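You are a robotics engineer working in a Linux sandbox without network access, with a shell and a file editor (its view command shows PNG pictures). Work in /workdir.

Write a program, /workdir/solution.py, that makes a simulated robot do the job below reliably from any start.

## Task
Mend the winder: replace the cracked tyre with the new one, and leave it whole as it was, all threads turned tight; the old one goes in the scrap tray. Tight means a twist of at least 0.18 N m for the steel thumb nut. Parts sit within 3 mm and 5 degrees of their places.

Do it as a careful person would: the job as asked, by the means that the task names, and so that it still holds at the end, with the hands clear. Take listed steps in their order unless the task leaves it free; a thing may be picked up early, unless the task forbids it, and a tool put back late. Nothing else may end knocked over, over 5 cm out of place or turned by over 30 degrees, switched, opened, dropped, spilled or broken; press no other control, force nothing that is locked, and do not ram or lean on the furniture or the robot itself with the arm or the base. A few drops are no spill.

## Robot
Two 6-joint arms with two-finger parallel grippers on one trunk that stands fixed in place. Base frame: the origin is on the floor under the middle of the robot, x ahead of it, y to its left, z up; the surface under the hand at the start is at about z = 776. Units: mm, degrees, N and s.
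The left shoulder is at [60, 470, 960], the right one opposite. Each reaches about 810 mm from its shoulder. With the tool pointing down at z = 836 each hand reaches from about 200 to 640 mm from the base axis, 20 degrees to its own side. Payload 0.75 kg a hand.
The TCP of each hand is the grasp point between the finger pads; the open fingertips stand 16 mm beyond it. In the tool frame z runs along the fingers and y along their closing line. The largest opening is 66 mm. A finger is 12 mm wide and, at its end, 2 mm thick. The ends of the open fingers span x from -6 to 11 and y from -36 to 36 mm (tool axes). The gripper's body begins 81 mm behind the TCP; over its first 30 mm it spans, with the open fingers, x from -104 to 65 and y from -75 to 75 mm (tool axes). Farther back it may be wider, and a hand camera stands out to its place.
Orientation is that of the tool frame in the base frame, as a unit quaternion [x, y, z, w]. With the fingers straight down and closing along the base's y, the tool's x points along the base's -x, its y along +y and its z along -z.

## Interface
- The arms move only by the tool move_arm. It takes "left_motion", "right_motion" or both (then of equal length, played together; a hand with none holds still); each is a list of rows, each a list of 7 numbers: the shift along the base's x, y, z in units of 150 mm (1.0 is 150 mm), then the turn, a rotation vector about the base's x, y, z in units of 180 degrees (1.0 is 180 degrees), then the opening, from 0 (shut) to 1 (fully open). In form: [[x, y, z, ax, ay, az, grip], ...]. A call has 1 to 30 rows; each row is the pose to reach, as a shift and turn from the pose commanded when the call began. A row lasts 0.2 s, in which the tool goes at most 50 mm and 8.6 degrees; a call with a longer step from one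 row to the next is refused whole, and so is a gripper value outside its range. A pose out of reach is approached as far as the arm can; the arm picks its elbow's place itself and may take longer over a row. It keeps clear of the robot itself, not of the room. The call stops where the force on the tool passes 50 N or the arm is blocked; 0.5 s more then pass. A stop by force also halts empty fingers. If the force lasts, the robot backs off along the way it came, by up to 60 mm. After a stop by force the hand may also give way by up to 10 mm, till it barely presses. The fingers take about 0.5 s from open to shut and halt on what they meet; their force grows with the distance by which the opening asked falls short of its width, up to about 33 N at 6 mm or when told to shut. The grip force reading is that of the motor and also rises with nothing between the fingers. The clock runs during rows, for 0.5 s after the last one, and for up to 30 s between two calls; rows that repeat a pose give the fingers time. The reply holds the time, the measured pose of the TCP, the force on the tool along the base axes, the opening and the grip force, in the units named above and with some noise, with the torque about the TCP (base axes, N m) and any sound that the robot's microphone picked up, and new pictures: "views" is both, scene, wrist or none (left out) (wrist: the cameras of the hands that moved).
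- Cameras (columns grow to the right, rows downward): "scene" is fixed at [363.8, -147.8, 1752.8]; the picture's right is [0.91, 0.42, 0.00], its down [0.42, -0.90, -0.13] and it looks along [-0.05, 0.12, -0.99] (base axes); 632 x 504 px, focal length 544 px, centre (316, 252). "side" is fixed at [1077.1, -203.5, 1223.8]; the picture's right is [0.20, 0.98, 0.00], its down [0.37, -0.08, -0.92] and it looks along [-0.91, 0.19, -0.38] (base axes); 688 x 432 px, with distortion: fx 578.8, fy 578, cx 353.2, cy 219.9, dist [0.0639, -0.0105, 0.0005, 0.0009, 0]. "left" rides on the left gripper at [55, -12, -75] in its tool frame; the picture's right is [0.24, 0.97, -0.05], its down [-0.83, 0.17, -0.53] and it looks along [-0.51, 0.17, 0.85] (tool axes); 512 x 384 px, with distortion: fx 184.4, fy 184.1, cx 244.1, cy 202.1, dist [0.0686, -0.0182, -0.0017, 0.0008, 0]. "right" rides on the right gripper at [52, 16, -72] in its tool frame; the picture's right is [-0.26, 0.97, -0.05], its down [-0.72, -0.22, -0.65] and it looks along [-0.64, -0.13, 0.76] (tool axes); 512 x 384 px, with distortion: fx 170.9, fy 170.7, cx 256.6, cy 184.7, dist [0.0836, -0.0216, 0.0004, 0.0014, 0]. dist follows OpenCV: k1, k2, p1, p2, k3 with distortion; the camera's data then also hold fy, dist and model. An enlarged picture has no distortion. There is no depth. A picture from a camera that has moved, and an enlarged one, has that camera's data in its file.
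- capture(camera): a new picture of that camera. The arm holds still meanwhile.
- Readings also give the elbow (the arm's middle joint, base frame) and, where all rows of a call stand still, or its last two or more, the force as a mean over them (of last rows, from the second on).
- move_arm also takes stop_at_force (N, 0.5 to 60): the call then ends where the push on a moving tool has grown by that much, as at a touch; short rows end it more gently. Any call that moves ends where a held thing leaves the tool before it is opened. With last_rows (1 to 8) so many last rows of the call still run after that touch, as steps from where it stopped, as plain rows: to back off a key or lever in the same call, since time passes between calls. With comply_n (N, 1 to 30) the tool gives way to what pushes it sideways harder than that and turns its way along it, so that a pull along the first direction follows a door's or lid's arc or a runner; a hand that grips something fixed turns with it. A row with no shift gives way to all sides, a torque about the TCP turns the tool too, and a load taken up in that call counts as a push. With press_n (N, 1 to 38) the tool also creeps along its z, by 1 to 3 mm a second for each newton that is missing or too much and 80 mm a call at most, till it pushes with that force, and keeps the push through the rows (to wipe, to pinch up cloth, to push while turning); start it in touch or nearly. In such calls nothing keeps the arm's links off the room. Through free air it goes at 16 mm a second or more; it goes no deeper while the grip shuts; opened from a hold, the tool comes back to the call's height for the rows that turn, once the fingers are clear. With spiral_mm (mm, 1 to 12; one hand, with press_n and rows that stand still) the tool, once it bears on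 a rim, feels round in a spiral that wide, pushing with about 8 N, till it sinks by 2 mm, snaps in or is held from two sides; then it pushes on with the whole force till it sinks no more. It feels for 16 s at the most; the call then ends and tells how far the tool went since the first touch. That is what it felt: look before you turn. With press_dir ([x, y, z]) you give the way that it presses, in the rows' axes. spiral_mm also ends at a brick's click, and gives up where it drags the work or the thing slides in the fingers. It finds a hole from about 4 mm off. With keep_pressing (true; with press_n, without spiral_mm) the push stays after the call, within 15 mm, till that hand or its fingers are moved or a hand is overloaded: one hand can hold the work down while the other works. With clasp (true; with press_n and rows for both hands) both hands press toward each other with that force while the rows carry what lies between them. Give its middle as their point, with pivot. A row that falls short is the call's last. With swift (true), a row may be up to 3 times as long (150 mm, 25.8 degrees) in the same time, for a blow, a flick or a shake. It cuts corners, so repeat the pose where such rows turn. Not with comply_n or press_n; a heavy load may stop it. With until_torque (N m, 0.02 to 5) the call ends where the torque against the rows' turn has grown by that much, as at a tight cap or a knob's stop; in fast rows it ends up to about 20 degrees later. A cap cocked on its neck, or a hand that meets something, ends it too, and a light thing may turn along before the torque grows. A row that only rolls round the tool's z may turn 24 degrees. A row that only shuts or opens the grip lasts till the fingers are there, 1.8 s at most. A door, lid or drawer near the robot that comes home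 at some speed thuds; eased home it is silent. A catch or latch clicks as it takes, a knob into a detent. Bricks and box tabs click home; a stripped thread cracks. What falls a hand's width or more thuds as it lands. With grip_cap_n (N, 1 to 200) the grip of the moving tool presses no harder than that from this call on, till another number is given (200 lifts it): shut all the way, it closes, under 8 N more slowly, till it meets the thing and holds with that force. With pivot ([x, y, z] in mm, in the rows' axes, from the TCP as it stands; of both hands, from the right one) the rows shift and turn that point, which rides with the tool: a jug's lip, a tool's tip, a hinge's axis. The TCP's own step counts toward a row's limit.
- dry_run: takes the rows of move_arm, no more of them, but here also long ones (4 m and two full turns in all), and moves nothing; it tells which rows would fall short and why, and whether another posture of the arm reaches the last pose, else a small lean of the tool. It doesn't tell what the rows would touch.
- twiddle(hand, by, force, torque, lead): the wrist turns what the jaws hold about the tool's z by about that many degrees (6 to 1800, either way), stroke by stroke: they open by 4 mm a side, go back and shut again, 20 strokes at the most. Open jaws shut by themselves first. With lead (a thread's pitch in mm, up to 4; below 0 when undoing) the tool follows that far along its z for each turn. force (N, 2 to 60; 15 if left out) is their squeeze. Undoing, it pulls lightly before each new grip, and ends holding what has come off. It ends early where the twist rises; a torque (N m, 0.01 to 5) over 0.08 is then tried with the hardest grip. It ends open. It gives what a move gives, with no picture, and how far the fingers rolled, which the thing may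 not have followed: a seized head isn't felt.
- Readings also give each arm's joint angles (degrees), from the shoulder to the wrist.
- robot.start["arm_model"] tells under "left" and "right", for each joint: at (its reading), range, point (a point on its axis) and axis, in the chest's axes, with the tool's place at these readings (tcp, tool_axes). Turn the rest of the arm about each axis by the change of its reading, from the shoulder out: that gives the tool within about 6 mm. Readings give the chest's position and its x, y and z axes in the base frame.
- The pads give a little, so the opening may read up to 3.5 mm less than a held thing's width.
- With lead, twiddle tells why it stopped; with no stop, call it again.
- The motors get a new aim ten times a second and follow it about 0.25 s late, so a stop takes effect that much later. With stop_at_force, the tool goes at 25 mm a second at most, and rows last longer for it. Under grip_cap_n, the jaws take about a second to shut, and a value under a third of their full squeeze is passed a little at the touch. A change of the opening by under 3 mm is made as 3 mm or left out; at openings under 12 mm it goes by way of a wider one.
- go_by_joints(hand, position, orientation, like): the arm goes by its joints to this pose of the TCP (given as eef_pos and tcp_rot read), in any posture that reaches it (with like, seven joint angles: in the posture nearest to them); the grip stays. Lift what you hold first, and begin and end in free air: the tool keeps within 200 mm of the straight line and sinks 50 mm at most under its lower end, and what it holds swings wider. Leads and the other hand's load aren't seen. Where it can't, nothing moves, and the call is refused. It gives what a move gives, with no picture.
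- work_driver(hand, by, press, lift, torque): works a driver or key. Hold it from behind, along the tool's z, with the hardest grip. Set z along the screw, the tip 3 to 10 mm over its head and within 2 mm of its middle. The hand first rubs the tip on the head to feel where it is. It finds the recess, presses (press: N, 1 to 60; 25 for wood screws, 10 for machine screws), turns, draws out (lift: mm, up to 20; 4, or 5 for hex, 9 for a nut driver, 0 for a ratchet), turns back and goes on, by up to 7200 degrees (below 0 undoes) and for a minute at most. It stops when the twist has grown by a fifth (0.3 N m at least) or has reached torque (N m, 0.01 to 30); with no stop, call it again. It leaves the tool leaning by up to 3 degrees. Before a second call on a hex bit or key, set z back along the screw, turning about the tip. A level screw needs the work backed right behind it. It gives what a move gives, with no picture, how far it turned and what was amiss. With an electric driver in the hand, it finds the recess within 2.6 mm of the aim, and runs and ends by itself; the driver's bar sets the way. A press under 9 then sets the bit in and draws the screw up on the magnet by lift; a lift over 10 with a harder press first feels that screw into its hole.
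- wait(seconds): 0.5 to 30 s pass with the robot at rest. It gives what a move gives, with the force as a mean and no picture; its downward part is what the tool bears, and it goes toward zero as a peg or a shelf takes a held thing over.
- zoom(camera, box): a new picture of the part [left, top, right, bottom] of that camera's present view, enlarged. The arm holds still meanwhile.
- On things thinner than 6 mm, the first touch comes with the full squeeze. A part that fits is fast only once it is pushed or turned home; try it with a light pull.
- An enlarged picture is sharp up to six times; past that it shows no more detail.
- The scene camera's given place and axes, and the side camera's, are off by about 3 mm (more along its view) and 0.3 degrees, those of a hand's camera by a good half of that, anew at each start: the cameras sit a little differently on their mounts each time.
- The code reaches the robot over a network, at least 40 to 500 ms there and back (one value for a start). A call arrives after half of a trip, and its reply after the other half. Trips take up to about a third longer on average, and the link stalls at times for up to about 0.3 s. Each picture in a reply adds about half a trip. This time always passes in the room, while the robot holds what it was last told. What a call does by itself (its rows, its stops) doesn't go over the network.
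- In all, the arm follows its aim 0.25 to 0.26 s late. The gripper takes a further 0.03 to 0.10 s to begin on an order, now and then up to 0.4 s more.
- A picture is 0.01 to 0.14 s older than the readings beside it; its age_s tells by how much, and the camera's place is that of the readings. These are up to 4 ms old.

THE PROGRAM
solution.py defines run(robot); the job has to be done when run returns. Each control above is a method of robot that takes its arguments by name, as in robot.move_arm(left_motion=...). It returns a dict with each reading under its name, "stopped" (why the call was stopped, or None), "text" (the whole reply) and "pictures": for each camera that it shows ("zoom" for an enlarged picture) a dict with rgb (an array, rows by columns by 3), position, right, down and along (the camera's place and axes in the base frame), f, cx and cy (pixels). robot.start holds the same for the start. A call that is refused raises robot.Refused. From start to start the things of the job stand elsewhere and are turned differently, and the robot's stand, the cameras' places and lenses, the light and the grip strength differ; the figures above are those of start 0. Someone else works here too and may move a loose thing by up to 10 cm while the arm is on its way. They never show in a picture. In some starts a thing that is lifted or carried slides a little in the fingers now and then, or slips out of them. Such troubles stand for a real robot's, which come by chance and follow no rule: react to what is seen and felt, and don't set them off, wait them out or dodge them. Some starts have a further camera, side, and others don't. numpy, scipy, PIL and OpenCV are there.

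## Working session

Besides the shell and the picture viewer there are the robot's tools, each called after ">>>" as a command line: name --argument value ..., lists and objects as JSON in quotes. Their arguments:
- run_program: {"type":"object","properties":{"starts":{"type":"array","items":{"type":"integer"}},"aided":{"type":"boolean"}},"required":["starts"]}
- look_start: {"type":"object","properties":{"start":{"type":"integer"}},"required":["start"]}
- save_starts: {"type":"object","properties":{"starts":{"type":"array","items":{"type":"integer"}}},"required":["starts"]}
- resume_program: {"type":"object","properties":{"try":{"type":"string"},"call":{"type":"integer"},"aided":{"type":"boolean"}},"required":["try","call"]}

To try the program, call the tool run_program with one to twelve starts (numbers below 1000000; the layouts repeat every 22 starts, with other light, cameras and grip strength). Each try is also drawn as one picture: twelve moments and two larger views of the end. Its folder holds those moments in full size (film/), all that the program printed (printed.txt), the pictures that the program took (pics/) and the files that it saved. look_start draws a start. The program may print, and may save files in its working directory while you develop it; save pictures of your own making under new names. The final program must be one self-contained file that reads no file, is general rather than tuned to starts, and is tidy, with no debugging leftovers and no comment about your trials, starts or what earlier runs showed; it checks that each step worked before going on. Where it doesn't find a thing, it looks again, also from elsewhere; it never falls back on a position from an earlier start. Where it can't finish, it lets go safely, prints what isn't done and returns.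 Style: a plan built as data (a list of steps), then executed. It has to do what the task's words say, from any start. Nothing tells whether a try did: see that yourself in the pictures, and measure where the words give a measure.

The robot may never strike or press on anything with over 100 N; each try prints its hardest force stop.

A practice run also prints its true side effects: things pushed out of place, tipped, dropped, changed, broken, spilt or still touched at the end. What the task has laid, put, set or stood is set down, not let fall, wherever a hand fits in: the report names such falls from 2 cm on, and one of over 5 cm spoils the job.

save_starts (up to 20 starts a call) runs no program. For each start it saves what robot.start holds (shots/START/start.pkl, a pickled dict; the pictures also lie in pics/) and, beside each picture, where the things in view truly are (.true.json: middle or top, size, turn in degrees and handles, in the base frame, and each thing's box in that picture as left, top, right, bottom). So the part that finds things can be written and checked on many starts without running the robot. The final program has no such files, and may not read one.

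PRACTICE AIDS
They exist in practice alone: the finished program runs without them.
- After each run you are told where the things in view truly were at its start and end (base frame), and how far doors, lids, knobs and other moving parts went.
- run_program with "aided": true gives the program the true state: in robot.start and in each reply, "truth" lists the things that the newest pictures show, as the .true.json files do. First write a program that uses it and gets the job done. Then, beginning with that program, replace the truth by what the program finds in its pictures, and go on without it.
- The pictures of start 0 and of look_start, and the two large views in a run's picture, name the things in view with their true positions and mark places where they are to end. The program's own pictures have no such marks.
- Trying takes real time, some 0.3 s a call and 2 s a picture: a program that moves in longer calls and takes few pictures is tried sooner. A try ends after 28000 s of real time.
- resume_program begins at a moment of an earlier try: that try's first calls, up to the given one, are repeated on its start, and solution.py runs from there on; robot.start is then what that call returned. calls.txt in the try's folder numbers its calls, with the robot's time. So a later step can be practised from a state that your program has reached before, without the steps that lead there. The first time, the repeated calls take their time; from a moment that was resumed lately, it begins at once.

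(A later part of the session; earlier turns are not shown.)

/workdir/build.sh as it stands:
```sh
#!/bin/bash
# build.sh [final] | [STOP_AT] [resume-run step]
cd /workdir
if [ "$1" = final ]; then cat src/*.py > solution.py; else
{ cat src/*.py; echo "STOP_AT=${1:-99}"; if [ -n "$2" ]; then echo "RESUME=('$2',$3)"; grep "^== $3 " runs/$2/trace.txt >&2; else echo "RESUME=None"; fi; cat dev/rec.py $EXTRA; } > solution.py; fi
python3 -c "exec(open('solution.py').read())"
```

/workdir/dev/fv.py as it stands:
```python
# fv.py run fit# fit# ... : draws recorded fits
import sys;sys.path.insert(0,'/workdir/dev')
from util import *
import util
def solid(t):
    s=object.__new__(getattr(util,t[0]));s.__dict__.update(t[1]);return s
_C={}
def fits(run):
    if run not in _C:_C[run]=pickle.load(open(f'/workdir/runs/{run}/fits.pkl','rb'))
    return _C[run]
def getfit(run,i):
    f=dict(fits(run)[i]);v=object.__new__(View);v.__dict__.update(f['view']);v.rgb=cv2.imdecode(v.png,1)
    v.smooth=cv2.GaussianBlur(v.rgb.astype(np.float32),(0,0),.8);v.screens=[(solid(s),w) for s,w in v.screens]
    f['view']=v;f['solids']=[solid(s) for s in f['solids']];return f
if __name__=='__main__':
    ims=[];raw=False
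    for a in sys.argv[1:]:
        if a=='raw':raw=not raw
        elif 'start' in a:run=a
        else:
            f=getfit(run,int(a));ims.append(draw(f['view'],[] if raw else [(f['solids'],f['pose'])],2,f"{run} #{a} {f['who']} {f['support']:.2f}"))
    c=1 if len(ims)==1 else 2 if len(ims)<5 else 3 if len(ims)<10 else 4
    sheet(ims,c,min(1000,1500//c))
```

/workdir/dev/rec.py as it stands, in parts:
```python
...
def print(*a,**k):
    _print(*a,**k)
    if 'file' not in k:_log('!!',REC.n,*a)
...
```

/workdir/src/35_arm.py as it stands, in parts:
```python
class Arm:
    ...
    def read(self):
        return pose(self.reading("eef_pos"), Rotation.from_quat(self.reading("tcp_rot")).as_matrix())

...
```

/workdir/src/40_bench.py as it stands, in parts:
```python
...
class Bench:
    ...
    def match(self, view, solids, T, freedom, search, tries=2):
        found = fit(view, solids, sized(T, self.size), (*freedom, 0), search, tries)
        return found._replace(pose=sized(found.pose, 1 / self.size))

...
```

```bash
cd /workdir && cp -r src old/src_039 && cat > dev/audit.py <<'E'
import glob,re,sys,numpy as np,collections
np.set_printoptions(precision=2,suppress=True)
D=collections.defaultdict(list)
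for d in sorted(glob.glob('/workdir/runs/0*_start*')):
    run=d.split('/')[-1]
    if run[:3].lstrip('0') not in sys.argv[1:]:continue
    L=open(d+'/trace.txt').read().split('\n');step=0;last=[]
    for l in L:
        if l.startswith('== '):step=int(l.split()[1])
        m=re.match(r'\s*(\d+)\s+fit#(\d+) (\w+) (\S+) (\S+)',l)
        if m: last=[x for x in last if x[3]==m[1] and x[4]==m[3]]+[(float(m[4]),float(m[5]),int(m[2]),m[1],m[3])];continue
        if ' sight err' in l: b=max(last);D['sight .49'].append((b[0],run,b[2]))
        if ' inspect_load in' in l: b=max(last);D['inspect .45'].append((b[0],run,b[2]))
        if ' gauge [' in l:
            b=max(last);D['gauge mount .45' if step in(4,5) else 'gauge nut .43'].append((b[0],run,b[2]))
            v=[float(x) for x in re.findall(r'-?\d+\.\d*',l)]
            if step in(4,5):
                D['-mount level 1.8'].append((-(v[5]-(37.3 if step==4 else 47.9)),run,b[2]))
                D['-mount off 2.2'].append((-np.hypot(*v[:2]),run,b[2]));D['-mount tilt 4'].append((-np.hypot(*v[3:5]),run,b[2]))
            if step==9: D['-nut final 2'].append((-(v[5]-56.1),run,b[2]))
        m=re.search(r" recognise ([a-z ]+) \(.*'(\S+) (\S+)'\)",l)
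        if m: D['rec .55 '+m[1]].append((float(m[3])+float(m[2])/2,run,last[-1][2]))
for k,v in sorted(D.items()):
    v.sort();seen=[]
    for x in v:
        if x[1] not in [s[1] for s in seen]:seen.append(x)
    print(k,len(v),np.percentile([x[0] for x in v],[0,1,5,50]),' '.join('%s#%d:%.2f'%(x[1].replace('start',''),x[2],x[0]) for x in seen[:5]))
E
python3 dev/audit.py 29 30 31 35 38 39; grep -n -B6 -A3 '!!.*not seen' runs/039_start380008/trace.txt | cut -c1-160
```

```text
-mount level 1.8 113 [-3.52 -0.81 -0.4   0.3 ] 029_221#78:-3.52 030_238#116:-0.84 030_237#112:-0.59 039_410011#119:-0.50 029_228#99:-0.47
-mount off 2.2 113 [-1.43 -1.28 -1.05 -0.42] 030_240#101:-1.43 035_335#103:-1.28 039_370007#83:-1.26 035_341#83:-1.14 039_22002#104:-1.14
-mount tilt 4 113 [-2.14 -2.11 -1.75 -0.94] 030_237#112:-2.14 030_239#114:-2.12 030_234#102:-2.06 039_410011#119:-1.92 030_238#116:-1.77
-nut final 2 55 [-0.37 -0.32 -0.11  0.29] 029_223#121:-0.37 031_232#160:-0.27 039_320002#144:-0.19 039_380008#159:-0.08 031_228#158:0.01
gauge mount .45 113 [0.6  0.61 0.66 0.73] 039_330003#96:0.60 035_341#83:0.61 030_239#100:0.63 030_231#83:0.65 039_350005#98:0.65
gauge nut .43 1036 [0.35 0.51 0.56 0.63] 039_380008#38:0.35 029_222#123:0.50 031_228#24:0.50 039_320002#22:0.50 030_232#22:0.51
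inspect .45 1417 [0.5  0.54 0.58 0.66] 031_228#47:0.50 029_123#90:0.51 029_229#100:0.51 030_241#49:0.51 038_176009#127:0.51
rec .55 clamp disc 263 [0.89 1.   1.04 1.17] 030_235#60:0.89 031_235#58:0.98 035_338#97:1.00 030_237#99:1.02 039_380008#107:1.02
rec .55 cracked tyre 112 [0.84 0.89 0.98 1.17] 039_370007#146:0.84 039_330003#151:0.88 029_222#59:0.94 030_237#83:0.96 031_235#174:0.97
rec .55 new tyre 235 [0.89 0.91 1.02 1.26] 029_221#81:0.89 035_336#86:0.93 039_400010#88:0.96 030_237#85:1.02 039_330003#84:1.02
rec .55 thumb nut 262 [0.56 0.66 0.73 0.86] 035_336#122:0.56 029_228#101:0.65 029_123#92:0.67 029_223#90:0.69 038_22002#159:0.72
sight .49 3816 [0.58 0.7  0.74 0.81] 029_228#76:0.58 038_22002#81:0.61 030_240#98:0.62 029_223#53:0.64 030_234#85:0.64
135- 116 roll 323 r [-3.4 -1.2 71.7] tilt [-1.1 -0.5] j6 160 F[-8.9 -7.7 -5.2] tw 0.02 w 38.6 sp 20
136- 117    fit#37 sight 0.67 0.51 n138 moved [-2.3 -0.5 -4.9] [-2.  -0.9  0.5]
137- 117 sight err [ 0.   0.  -5.6 -5.2  2.1  0. ] W [453.5 -32.4 782.2] -104.9
138- 118    fit#38 gauge 0.35 0.26 n137 moved [2.3 2.3 0.7] [-0.1  0.1  0. ]
139- 118 gauge [ 1.7 -2.8 61.3] tilt [0.1 0.1] level 60.66
140- 119 travel miss [-0.4  0.1 -1.3 -0.2  0.1 -0.2] r [ -1.9  -6.4 105.3] tilt [-1.9  1.8] j6 160 F[-0.5 -1.5 -5.6] tw 0.02 w 38.6 sp 15
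141:!! 119 unscrew the thumb nut and lay it aside: the thumb nut is not seen on the stud
142- 121 travel miss [-0.1  0.5  0.7  0.   0.1 -0. ] r [  0.1  -0.5 103.3] tilt [ 0.1 -0. ] j6 -2 F[-13.5 -15.9  -1.7] tw -0.02 w 38.6 sp 10
143- 122    fit#39 sight 0.77 0.67 n282 moved [ 1.3 -3.1 -2.8] [2.1 1.4 0.3]
144- 122 sight err [ 0.   0.  -2.8 -7.6  2.7  0. ] W [452.8 -36.8 782.2] -104.6
```

```bash
cd /workdir && python3 dev/fv.py 039_start380008 37 38 035_start336 122 029_start228 101 029_start123 92 029_start223 90; for r in 035_start336:122 029_start228:101; do grep -A12 "fit#${r#*:} " runs/${r%:*}/trace.txt | grep -E 'recognise|set_grip|!!' | cut -c1-150; done; grep -h '!!' runs/0{29,30,31,35,39}_*/trace.txt | sed 's/!! [0-9]* //' | grep -v holds | sort | uniq -c | sort -rn
```

```text
 419    fit#122 recognise 0.43 0.34 n139 moved [13.3 -0.7 -0.5] [-2.1  7.2  0.1]
 419 recognise thumb nut (array([443.4, -44.1, 782.3]), '8', '0.43 0.34') []
 420    fit#123 recognise 0.22 0.09 n117 moved [18.3  3.9  2.3] [-1.8 -6.9 -0.1]
 420 recognise thumb nut None []
 421    fit#124 recognise 0.18 0.09 n120 moved [ 7.6 14.7  2. ] [ 0.4 -3.   0. ]
 421 recognise thumb nut None []
 422    fit#125 recognise 0.15 0.06 n124 moved [-16.3   5.4  -0.4] [-0.3  1.2 -0. ]
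 422 recognise thumb nut None []
 423    fit#126 recognise 0.18 0.08 n123 moved [-14.2  -3.2   0.2] [ 1.7 -0.3  0. ]
 423 recognise thumb nut None []
 427    fit#127 recognise 0.56 0.47 n177 moved [10.2 -6.2  2.7] [ 3.2 -4.2 -0.2]
 359    fit#101 recognise 0.46 0.38 n135 moved [-0.9  2.8  4.2] [ 0.3  5.2 -0. ]
 359 recognise thumb nut (array([ 374.3, -201.6,  784.4]), '1', '0.48 0.41') []
 362    fit#102 recognise 0.51 0.44 n135 moved [-0.1 -0.2 -0.7] [ 0.2  0.1 -0. ]
 362 recognise thumb nut (array([ 374.2, -201.8,  783.7]), '1', '0.51 0.44') []
 368 set_grip r [ -37.5 -133.1   20. ] tilt [3.8 1.6] j6 38 F[ 5.5  4.9 -0.1] tw -0.07 w 23.0 sp 204 32.9
     52 The winder is mended.
      4 fit the new tyre: the right arm was stopped in row 2 (right hand): the force on the tool passed its limit at 50 N (the readings are from after the stop); the commanded pose is now the measured one
      3 put the clamp disc back: the clamp disc slipped out of the fingers
      3 put the clamp disc back: the clamp disc is not where it was
      3 lay the clamp disc aside: something has been put on the free place
      2 screw the thumb nut on: the thumb nut is not where it was
      2 lay the clamp disc aside: the clamp disc slipped out of the fingers
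      2 fit the new tyre: the new tyre is not where it was
      1 unscrew the thumb nut and lay it aside: the thumb nut is not seen on the stud
      1 screw the thumb nut on: the thumb nut slipped out of the fingers
      1 fit the new tyre: the winder is not where it was
      1 fit the new tyre: the right arm was stopped in row 5 (right hand): the force on the tool passed its limit at 50 N (the readings are from after the stop); the commanded pose is now the measured one
      1 fit the new tyre: the right arm was stopped in row 3 (right hand): the force on the tool passed its limit at 50 N (the readings are from after the stop); the commanded pose is now the measured one
      1 fit the new tyre: the new tyre doesn't sit right
      1 Not done: fit the new tyre; put the clamp disc back; screw the thumb nut on; keep the winder in its place; tighten the thumb nut; look the work over
```

View /workdir/m.png

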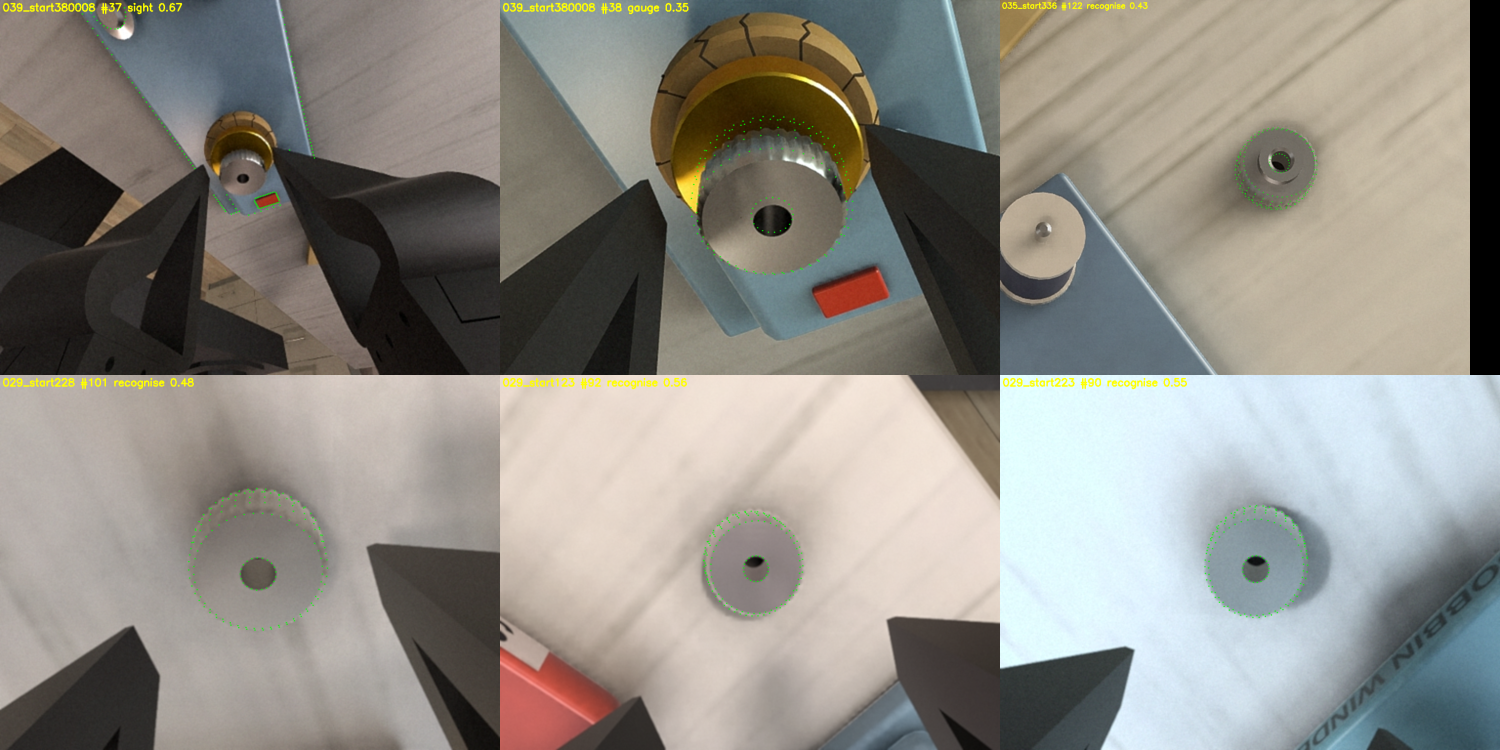

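>>> run_program --starts '[500016,511017,522020,533021,544024,555025,566026,577029,588030,599033,610034,621018]'

```text
start 500016: the program ran to its end; ended at 774 s after 626 calls; force stops 0; side effects: none; picture: runs/040_start500016/film.png
truly, at the start (base frame, mm): table bobbin winder middle [397.0, -50.0, 808.0], turned -40.0 degrees; new tyre middle [471.0, -271.0, 789.0], turned 9.0 degrees; brass clamp disc middle [406.0, -57.0, 829.0], turned -40.0 degrees; steel thumb nut middle [406.0, -57.0, 840.0], turned -40.0 degrees; cracked tyre middle [406.0, -57.0, 819.0], turned -40.0 degrees; scrap top [472.0, 136.0, 780.0], turned 100.0 degrees; scrap tray middle [472.0, 136.0, 787.0], turned 100.0 degrees; spare tyre board middle [467.0, -257.0, 779.0], turned 72.0 degrees; steel ruler middle [616.0, -453.0, 776.0], turned 124.0 degrees
truly, at the end (base frame, mm): table bobbin winder middle [390.0, -60.0, 808.0], turned -48.0 degrees; new tyre middle [398.0, -68.0, 819.0], turned 82.0 degrees; brass clamp disc middle [399.0, -68.0, 828.0], turned -17.0 degrees; steel thumb nut middle [398.0, -68.0, 839.0], turned 122.0 degrees; cracked tyre middle [474.0, 136.0, 785.0], turned -30.0 degrees; scrap top [472.0, 136.0, 780.0], turned 100.0 degrees; tailors chalk middle [555.0, -646.0, 779.0], turned -47.0 degrees; spare tyre board middle [467.0, -257.0, 779.0], turned 72.0 degrees; steel ruler middle [616.0, -453.0, 776.0], turned 124.0 degrees
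screw the thumb nut on: the thumb nut is not where it was
The thumb nut holds 0.32 N m.
The winder is mended.

start 511017: the program ran to its end; ended at 763 s after 619 calls; force stops 0; side effects: none; picture: runs/040_start511017/film.png
truly, at the start (base frame, mm): table bobbin winder middle [403.0, 29.0, 807.0], turned -141.0 degrees; new tyre middle [431.0, -165.0, 788.0], turned 9.0 degrees; brass clamp disc middle [394.0, 22.0, 827.0], turned -141.0 degrees; steel thumb nut middle [394.0, 22.0, 838.0], turned -141.0 degrees; cracked tyre middle [394.0, 22.0, 818.0], turned -141.0 degrees; scrap top [496.0, 206.0, 779.0], turned 114.0 degrees; scrap tray middle [496.0, 206.0, 786.0], turned 114.0 degrees; spare tyre board middle [457.0, -169.0, 779.0], turned 43.0 degrees
truly, at the end (base frame, mm): table bobbin winder middle [402.0, 33.0, 807.0], turned -146.0 degrees; new tyre middle [393.0, 27.0, 818.0], turned 19.0 degrees; brass clamp disc middle [393.0, 26.0, 827.0], turned 175.0 degrees; steel thumb nut middle [393.0, 27.0, 838.0], turned 75.0 degrees; cracked tyre middle [496.0, 205.0, 785.0], turned -159.0 degrees; scrap top [498.0, 204.0, 779.0], turned 114.0 degrees; tailors chalk middle [613.0, -585.0, 779.0], turned -99.0 degrees; steel ruler middle [636.0, -402.0, 776.0], turned 126.0 degrees; scrap tray middle [498.0, 204.0, 786.0], turned 114.0 degrees; spare tyre board middle [457.0, -169.0, 779.0], turned 43.0 degrees
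The thumb nut holds 0.30 N m.
The winder is mended.

start 522020: the program ran to its end; ended at 990 s after 602 calls; force stops 0; side effects: none; picture: runs/040_start522020/film.png
truly, at the start (base frame, mm): table bobbin winder middle [410.0, -122.0, 811.0], turned -99.0 degrees; new tyre middle [396.0, 79.0, 790.0], turned 133.0 degrees; brass clamp disc middle [408.0, -134.0, 832.0], turned -99.0 degrees; steel thumb nut middle [408.0, -134.0, 843.0], turned -99.0 degrees; cracked tyre middle [408.0, -134.0, 822.0], turned -99.0 degrees; scrap top [387.0, -368.0, 781.0], turned -63.0 degrees; spare tyre board middle [386.0, 114.0, 781.0], turned -94.0 degrees; scrap tray middle [387.0, -368.0, 787.0], turned -63.0 degrees
truly, at the end (base frame, mm): table bobbin winder middle [400.0, -135.0, 811.0], turned -100.0 degrees; new tyre middle [398.0, -146.0, 822.0], turned 114.0 degrees; brass clamp disc middle [398.0, -147.0, 832.0], turned -90.0 degrees; steel thumb nut middle [398.0, -146.0, 843.0], turned 108.0 degrees; cracked tyre middle [386.0, -370.0, 786.0], turned -126.0 degrees; scrap top [387.0, -368.0, 781.0], turned -63.0 degrees; paper ball middle [299.0, 595.0, 789.0], turned -38.0 degrees; scrap tray middle [387.0, -368.0, 787.0], turned -63.0 degrees; steel ruler middle [617.0, -520.0, 777.0], turned 128.0 degrees; iron heat dial middle [702.0, 558.0, 866.0], turned to 0.0 degrees (shut 0.0, open 270.0); tailors chalk middle [634.0, -714.0, 780.0], turned -89.0 degrees; iron middle [686.0, 559.0, 863.0], turned -3.0 degrees; silicone iron rest middle [686.0, 559.0, 780.0], turned -93.0 degrees
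truly, parts that move: iron heat dial turns from 0 (shut) to 270 (open) degrees: 0 at the start, 0 to 0 on the way, 0 at the end
The thumb nut holds 0.36 N m.
The winder is mended.

start 533021: the program ran to its end; ended at 697 s after 601 calls; force stops 0; side effects: none; picture: runs/040_start533021/film.png
truly, at the start (base frame, mm): table bobbin winder middle [408.0, -9.0, 808.0], turned -82.0 degrees; new tyre middle [495.0, 213.0, 789.0], turned 35.0 degrees; brass clamp disc middle [410.0, -21.0, 829.0], turned -82.0 degrees; steel thumb nut middle [410.0, -21.0, 840.0], turned -82.0 degrees; cracked tyre middle [410.0, -21.0, 819.0], turned -82.0 degrees; scrap top [447.0, -215.0, 780.0], turned -118.0 degrees; scrap tray middle [447.0, -215.0, 787.0], turned -118.0 degrees; spare tyre board middle [528.0, 197.0, 780.0], turned -90.0 degrees; steel ruler middle [629.0, -428.0, 776.0], turned 120.0 degrees; steel washer middle [760.0, -272.0, 778.0], turned 42.0 degrees; steel washer middle [762.0, -104.0, 778.0], turned 112.0 degrees
truly, at the end (base frame, mm): table bobbin winder middle [403.0, -21.0, 808.0], turned -81.0 degrees; new tyre middle [405.0, -32.0, 819.0], turned 30.0 degrees; brass clamp disc middle [405.0, -32.0, 829.0], turned -57.0 degrees; steel thumb nut middle [404.0, -32.0, 840.0], turned -10.0 degrees; cracked tyre middle [447.0, -217.0, 785.0], turned -100.0 degrees; scrap top [448.0, -215.0, 780.0], turned -118.0 degrees; tailors chalk middle [578.0, -654.0, 779.0], turned -86.0 degrees; scrap tray middle [448.0, -215.0, 787.0], turned -118.0 degrees; steel ruler middle [629.0, -428.0, 776.0], turned 120.0 degrees
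The thumb nut holds 0.31 N m.
The winder is mended.

start 544024: the program ran to its end; ended at 755 s after 588 calls; force stops 0; side effects: none; picture: runs/040_start544024/film.png
truly, at the start (base frame, mm): table bobbin winder middle [418.0, -55.0, 808.0], turned -93.0 degrees; new tyre middle [450.0, -251.0, 789.0], turned 27.0 degrees; brass clamp disc middle [418.0, -66.0, 828.0], turned -93.0 degrees; steel thumb nut middle [418.0, -66.0, 838.0], turned -93.0 degrees; cracked tyre middle [418.0, -66.0, 818.0], turned -93.0 degrees; scrap top [449.0, 199.0, 780.0], turned 12.0 degrees; spare tyre board middle [488.0, -239.0, 780.0], turned -88.0 degrees; scrap tray middle [449.0, 199.0, 787.0], turned 12.0 degrees
truly, at the end (base frame, mm): table bobbin winder middle [412.0, -62.0, 808.0], turned -94.0 degrees; new tyre middle [411.0, -73.0, 818.0], turned 30.0 degrees; brass clamp disc middle [411.0, -73.0, 828.0], turned -91.0 degrees; steel thumb nut middle [411.0, -73.0, 838.0], turned -34.0 degrees; cracked tyre middle [455.0, 199.0, 785.0], turned -70.0 degrees; scrap top [450.0, 198.0, 780.0], turned 12.0 degrees; spare tyre board middle [488.0, -239.0, 780.0], turned -88.0 degrees; scrap tray middle [450.0, 198.0, 787.0], turned 12.0 degrees
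truly, parts that move: iron heat dial turns from 0 (shut) to 270 (open) degrees: 0 at the start, 0 to 0 on the way, 0 at the end
fit the new tyre: the new tyre is not where it was
The thumb nut holds 0.27 N m.
The winder is mended.

start 555025: the program ran to its end; ended at 803 s after 576 calls; force stops 0; side effects: none; picture: runs/040_start555025/film.png
truly, at the start (base frame, mm): table bobbin winder middle [425.0, -26.0, 823.0], turned -88.0 degrees; new tyre middle [550.0, 206.0, 795.0], turned -166.0 degrees; brass clamp disc middle [426.0, -38.0, 843.0], turned -88.0 degrees; steel thumb nut middle [426.0, -38.0, 854.0], turned -88.0 degrees; cracked tyre middle [426.0, -38.0, 834.0], turned -88.0 degrees; scrap top [418.0, -258.0, 794.0], turned -112.0 degrees; scrap tray middle [418.0, -258.0, 800.0], turned -112.0 degrees; spare tyre board middle [473.0, 222.0, 794.0], turned 103.0 degrees
truly, at the end (base frame, mm): table bobbin winder middle [415.0, -42.0, 823.0], turned -86.0 degrees; new tyre middle [416.0, -53.0, 834.0], turned 74.0 degrees; brass clamp disc middle [416.0, -53.0, 843.0], turned -103.0 degrees; steel thumb nut middle [416.0, -53.0, 854.0], turned 134.0 degrees; cracked tyre middle [415.0, -258.0, 799.0], turned -104.0 degrees; scrap top [418.0, -258.0, 794.0], turned -112.0 degrees; paper ball middle [480.0, 696.0, 802.0], turned -46.0 degrees; scrap tray middle [418.0, -258.0, 800.0], turned -112.0 degrees; tailors chalk middle [567.0, -703.0, 793.0], turned -89.0 degrees; steel ruler middle [620.0, -454.0, 790.0], turned 119.0 degrees; spare tyre board middle [473.0, 222.0, 794.0], turned 103.0 degrees
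put the clamp disc back: the clamp disc is not where it was
The thumb nut holds 0.30 N m.
The winder is mended.

start 566026: the program ran to its end; ended at 707 s after 557 calls; force stops 0; side effects: none; picture: runs/040_start566026/film.png
truly, at the start (base frame, mm): table bobbin winder middle [349.0, 27.0, 810.0], turned -90.0 degrees; new tyre middle [458.0, -172.0, 792.0], turned 70.0 degrees; brass clamp disc middle [349.0, 16.0, 830.0], turned -90.0 degrees; steel thumb nut middle [349.0, 16.0, 841.0], turned -90.0 degrees; cracked tyre middle [349.0, 16.0, 821.0], turned -90.0 degrees; scrap top [389.0, 234.0, 783.0], turned 72.0 degrees; spare tyre board middle [430.0, -194.0, 783.0], turned -93.0 degrees; scrap tray middle [389.0, 234.0, 790.0], turned 72.0 degrees; steel washer middle [703.0, -20.0, 781.0], turned 122.0 degrees; steel ruler middle [627.0, -361.0, 779.0], turned 129.0 degrees
truly, at the end (base frame, mm): table bobbin winder middle [341.0, 31.0, 810.0], turned -97.0 degrees; new tyre middle [340.0, 19.0, 821.0], turned 87.0 degrees; brass clamp disc middle [340.0, 19.0, 830.0], turned 5.0 degrees; steel thumb nut middle [340.0, 20.0, 841.0], turned 7.0 degrees; cracked tyre middle [394.0, 233.0, 788.0], turned -73.0 degrees; scrap top [390.0, 234.0, 783.0], turned 72.0 degrees; scrap tray middle [390.0, 234.0, 790.0], turned 72.0 degrees; spare tyre board middle [430.0, -194.0, 783.0], turned -93.0 degrees; tailors chalk middle [654.0, -535.0, 782.0], turned -89.0 degrees; steel ruler middle [627.0, -361.0, 779.0], turned 129.0 degrees; dotted tie cloth middle [676.0, 452.0, 792.0], its own corners [[522.0, 563.0, 792.0], [535.0, 340.0, 792.0], [814.0, 353.0, 792.0], [802.0, 574.0, 795.0]], 100% lying open
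truly, parts that move: iron heat dial turns from 0 (shut) to 270 (open) degrees: 0 at the start, 0 to 0 on the way, 0 at the end
The thumb nut holds 0.30 N m.
The winder is mended.

start 577029: the program ran to its end; ended at 783 s after 604 calls; force stops 0; side effects: none; picture: runs/040_start577029/film.png
truly, at the start (base frame, mm): table bobbin winder middle [422.0, -1.0, 821.0], turned -104.0 degrees; new tyre middle [577.0, 179.0, 800.0], turned 111.0 degrees; brass clamp disc middle [419.0, -12.0, 841.0], turned -104.0 degrees; steel thumb nut middle [419.0, -12.0, 852.0], turned -104.0 degrees; cracked tyre middle [419.0, -12.0, 832.0], turned -104.0 degrees; scrap top [453.0, -225.0, 791.0], turned -101.0 degrees; scrap tray middle [453.0, -225.0, 798.0], turned -101.0 degrees; spare tyre board middle [575.0, 142.0, 791.0], turned -103.0 degrees
truly, at the end (base frame, mm): table bobbin winder middle [417.0, -11.0, 821.0], turned -104.0 degrees; new tyre middle [414.0, -22.0, 832.0], turned 33.0 degrees; brass clamp disc middle [414.0, -22.0, 841.0], turned -95.0 degrees; steel thumb nut middle [415.0, -22.0, 852.0], turned -85.0 degrees; cracked tyre middle [452.0, -220.0, 797.0], turned -124.0 degrees; scrap top [451.0, -218.0, 792.0], turned -101.0 degrees; paper ball middle [570.0, 693.0, 799.0], turned -52.0 degrees; steel ruler middle [615.0, -466.0, 788.0], turned 114.0 degrees; scrap tray middle [451.0, -218.0, 798.0], turned -101.0 degrees; tailors chalk middle [609.0, -728.0, 791.0], turned -52.0 degrees
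The thumb nut holds 0.34 N m.
The winder is mended.

start 588030: the program ran to its end; ended at 954 s after 607 calls; force stops 0; side effects: none; picture: runs/040_start588030/film.png
truly, at the start (base frame, mm): table bobbin winder middle [476.0, -51.0, 811.0], turned -88.0 degrees; new tyre middle [382.0, 61.0, 792.0], turned -47.0 degrees; brass clamp disc middle [477.0, -62.0, 831.0], turned -88.0 degrees; steel thumb nut middle [477.0, -62.0, 841.0], turned -88.0 degrees; cracked tyre middle [477.0, -62.0, 821.0], turned -88.0 degrees; scrap top [394.0, -299.0, 783.0], turned -67.0 degrees; scrap tray middle [394.0, -299.0, 790.0], turned -67.0 degrees; spare tyre board middle [377.0, 104.0, 783.0], turned -63.0 degrees
truly, at the end (base frame, mm): table bobbin winder middle [469.0, -63.0, 811.0], turned -87.0 degrees; new tyre middle [470.0, -73.0, 821.0], turned -63.0 degrees; brass clamp disc middle [470.0, -74.0, 830.0], turned -64.0 degrees; steel thumb nut middle [470.0, -74.0, 841.0], turned -109.0 degrees; cracked tyre middle [392.0, -299.0, 788.0], turned -101.0 degrees; scrap top [395.0, -299.0, 783.0], turned -67.0 degrees; paper ball middle [286.0, 636.0, 791.0], turned -38.0 degrees; scrap tray middle [395.0, -299.0, 790.0], turned -67.0 degrees; steel ruler middle [606.0, -479.0, 780.0], turned 128.0 degrees; tailors chalk middle [594.0, -677.0, 783.0], turned -83.0 degrees; iron heat dial middle [684.0, 630.0, 860.0], turned to 0.0 degrees (shut 0.0, open 270.0); iron middle [671.0, 626.0, 857.0], turned 18.0 degrees; silicone iron rest middle [671.0, 626.0, 782.0], turned -72.0 degrees
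truly, parts that move: iron heat dial turns from 0 (shut) to 270 (open) degrees: 0 at the start, 0 to 0 on the way, 0 at the end
The thumb nut holds 0.30 N m.
The winder is mended.

start 599033: the program ran to its end; ended at 799 s after 531 calls; force stops 0; side effects: none; picture: runs/040_start599033/film.png
truly, at the start (base frame, mm): table bobbin winder middle [416.0, -3.0, 805.0], turned -84.0 degrees; new tyre middle [546.0, -243.0, 786.0], turned 105.0 degrees; brass clamp disc middle [418.0, -14.0, 825.0], turned -84.0 degrees; steel thumb nut middle [418.0, -14.0, 836.0], turned -84.0 degrees; cracked tyre middle [418.0, -14.0, 816.0], turned -84.0 degrees; scrap top [461.0, 234.0, 777.0], turned -71.0 degrees; scrap tray middle [461.0, 234.0, 785.0], turned -71.0 degrees; spare tyre board middle [545.0, -242.0, 777.0], turned -68.0 degrees
truly, at the end (base frame, mm): table bobbin winder middle [406.0, -10.0, 805.0], turned -85.0 degrees; new tyre middle [408.0, -21.0, 816.0], turned 127.0 degrees; brass clamp disc middle [408.0, -21.0, 825.0], turned -46.0 degrees; steel thumb nut middle [407.0, -21.0, 836.0], turned 127.0 degrees; cracked tyre middle [462.0, 235.0, 782.0], turned -60.0 degrees; scrap top [461.0, 234.0, 777.0], turned -71.0 degrees; paper ball middle [257.0, 677.0, 785.0], turned -27.0 degrees; scrap tray middle [461.0, 234.0, 785.0], turned -71.0 degrees; spare tyre board middle [545.0, -242.0, 777.0], turned -68.0 degrees
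truly, parts that move: iron heat dial turns from 0 (shut) to 270 (open) degrees: 0 at the start, 0 to 0 on the way, 0 at the end
The thumb nut holds 0.36 N m.
The winder is mended.

start 610034: the program ran to its end; ended at 712 s after 587 calls; force stops 0; side effects: none; picture: runs/040_start610034/film.png
truly, at the start (base frame, mm): table bobbin winder middle [446.0, 44.0, 817.0], turned -121.0 degrees; new tyre middle [402.0, 277.0, 796.0], turned 123.0 degrees; brass clamp disc middle [440.0, 33.0, 838.0], turned -121.0 degrees; steel thumb nut middle [440.0, 33.0, 849.0], turned -121.0 degrees; cracked tyre middle [440.0, 33.0, 828.0], turned -121.0 degrees; scrap top [396.0, -143.0, 787.0], turned -124.0 degrees; scrap tray middle [396.0, -143.0, 794.0], turned -124.0 degrees; spare tyre board middle [396.0, 276.0, 787.0], turned -92.0 degrees; steel washer middle [683.0, -14.0, 785.0], turned 120.0 degrees; steel ruler middle [597.0, -353.0, 783.0], turned 128.0 degrees; steel washer middle [705.0, -180.0, 785.0], turned 50.0 degrees
truly, at the end (base frame, mm): table bobbin winder middle [436.0, 41.0, 817.0], turned -130.0 degrees; new tyre middle [429.0, 31.0, 828.0], turned 67.0 degrees; brass clamp disc middle [428.0, 32.0, 838.0], turned -173.0 degrees; steel thumb nut middle [428.0, 32.0, 849.0], turned -37.0 degrees; cracked tyre middle [402.0, -147.0, 792.0], turned -137.0 degrees; scrap top [402.0, -148.0, 787.0], turned -124.0 degrees; spare tyre board middle [396.0, 276.0, 787.0], turned -92.0 degrees; tailors chalk middle [635.0, -573.0, 786.0], turned -62.0 degrees; steel ruler middle [597.0, -353.0, 783.0], turned 128.0 degrees; dotted cloth strip middle [543.0, -791.0, 784.0], its own corners [[501.0, -890.0, 784.0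], [569.0, -893.0, 784.0], [581.0, -693.0, 784.0], [512.0, -691.0, 784.0]], 100% lying open; dotted tie cloth middle [670.0, 458.0, 796.0], its own corners [[520.0, 573.0, 796.0], [526.0, 351.0, 796.0], [805.0, 355.0, 796.0], [801.0, 576.0, 799.0]], 100% lying open; scrap tray middle [402.0, -148.0, 794.0], turned -124.0 degrees; pressing mat middle [691.0, 461.0, 789.0], turned -89.0 degrees
screw the thumb nut on: the thumb nut is not where it was
The thumb nut holds 0.32 N m.
The winder is mended.

start 621018: the program ran to its end; ended at 795 s after 544 calls; force stops 0; side effects: none; picture: runs/040_start621018/film.png
truly, at the start (base frame, mm): table bobbin winder middle [461.0, -22.0, 812.0], turned -104.0 degrees; new tyre middle [469.0, -189.0, 792.0], turned -176.0 degrees; brass clamp disc middle [458.0, -33.0, 832.0], turned -104.0 degrees; steel thumb nut middle [458.0, -33.0, 844.0], turned -104.0 degrees; cracked tyre middle [458.0, -33.0, 823.0], turned -104.0 degrees; scrap top [521.0, 194.0, 783.0], turned -106.0 degrees; spare tyre board middle [473.0, -249.0, 783.0], turned -118.0 degrees; scrap tray middle [521.0, 194.0, 791.0], turned -106.0 degrees
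truly, at the end (base frame, mm): table bobbin winder middle [455.0, -27.0, 812.0], turned -103.0 degrees; new tyre middle [453.0, -38.0, 823.0], turned -168.0 degrees; brass clamp disc middle [453.0, -38.0, 832.0], turned -60.0 degrees; steel thumb nut middle [453.0, -38.0, 843.0], turned -147.0 degrees; cracked tyre middle [521.0, 193.0, 788.0], turned -83.0 degrees; scrap top [523.0, 193.0, 783.0], turned -106.0 degrees; spare tyre board middle [472.0, -250.0, 783.0], turned -118.0 degrees; tailors chalk middle [600.0, -712.0, 783.0], turned -107.0 degrees; steel ruler middle [657.0, -423.0, 779.0], turned 121.0 degrees
The thumb nut holds 0.33 N m.
The winder is mended.
```

```bash
cd /workdir && ./build.sh final && cp solution.py old/solution_041.py && md5sum solution.py && wc -l solution.py && awk 'length>120' solution.py | wc -l; grep -nE 'open\(|pickle|truth|imwrite|debug|TODO|trial|start [0-9]|print\(' solution.py; python3 - <<'E'
import ast,re
s=open('/workdir/solution.py').read();t=ast.parse(s)
names=[n.name for n in ast.walk(t) if isinstance(n,(ast.FunctionDef,ast.ClassDef))]
names+=[x.id for n in t.body if isinstance(n,ast.Assign) for g in n.targets for x in ast.walk(g) if isinstance(x,ast.Name)]
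print('unused:',[n for n in set(names) if len(re.findall(r'\b'+n+r'\b',s))<2])
E
```

```text
34dfface322fac448874f7c44ea6d386  solution.py
1822 solution.py
0
1751:                print(f"The thumb nut holds {held:.2f} N m.")
1811:            print(f"{step.what}: {setback}")
1820:            print("Not done: " + "; ".join(rest.what for rest in PLAN[number:-1] or [step]))
1822:    print("The winder is mended.")
unused: []
```

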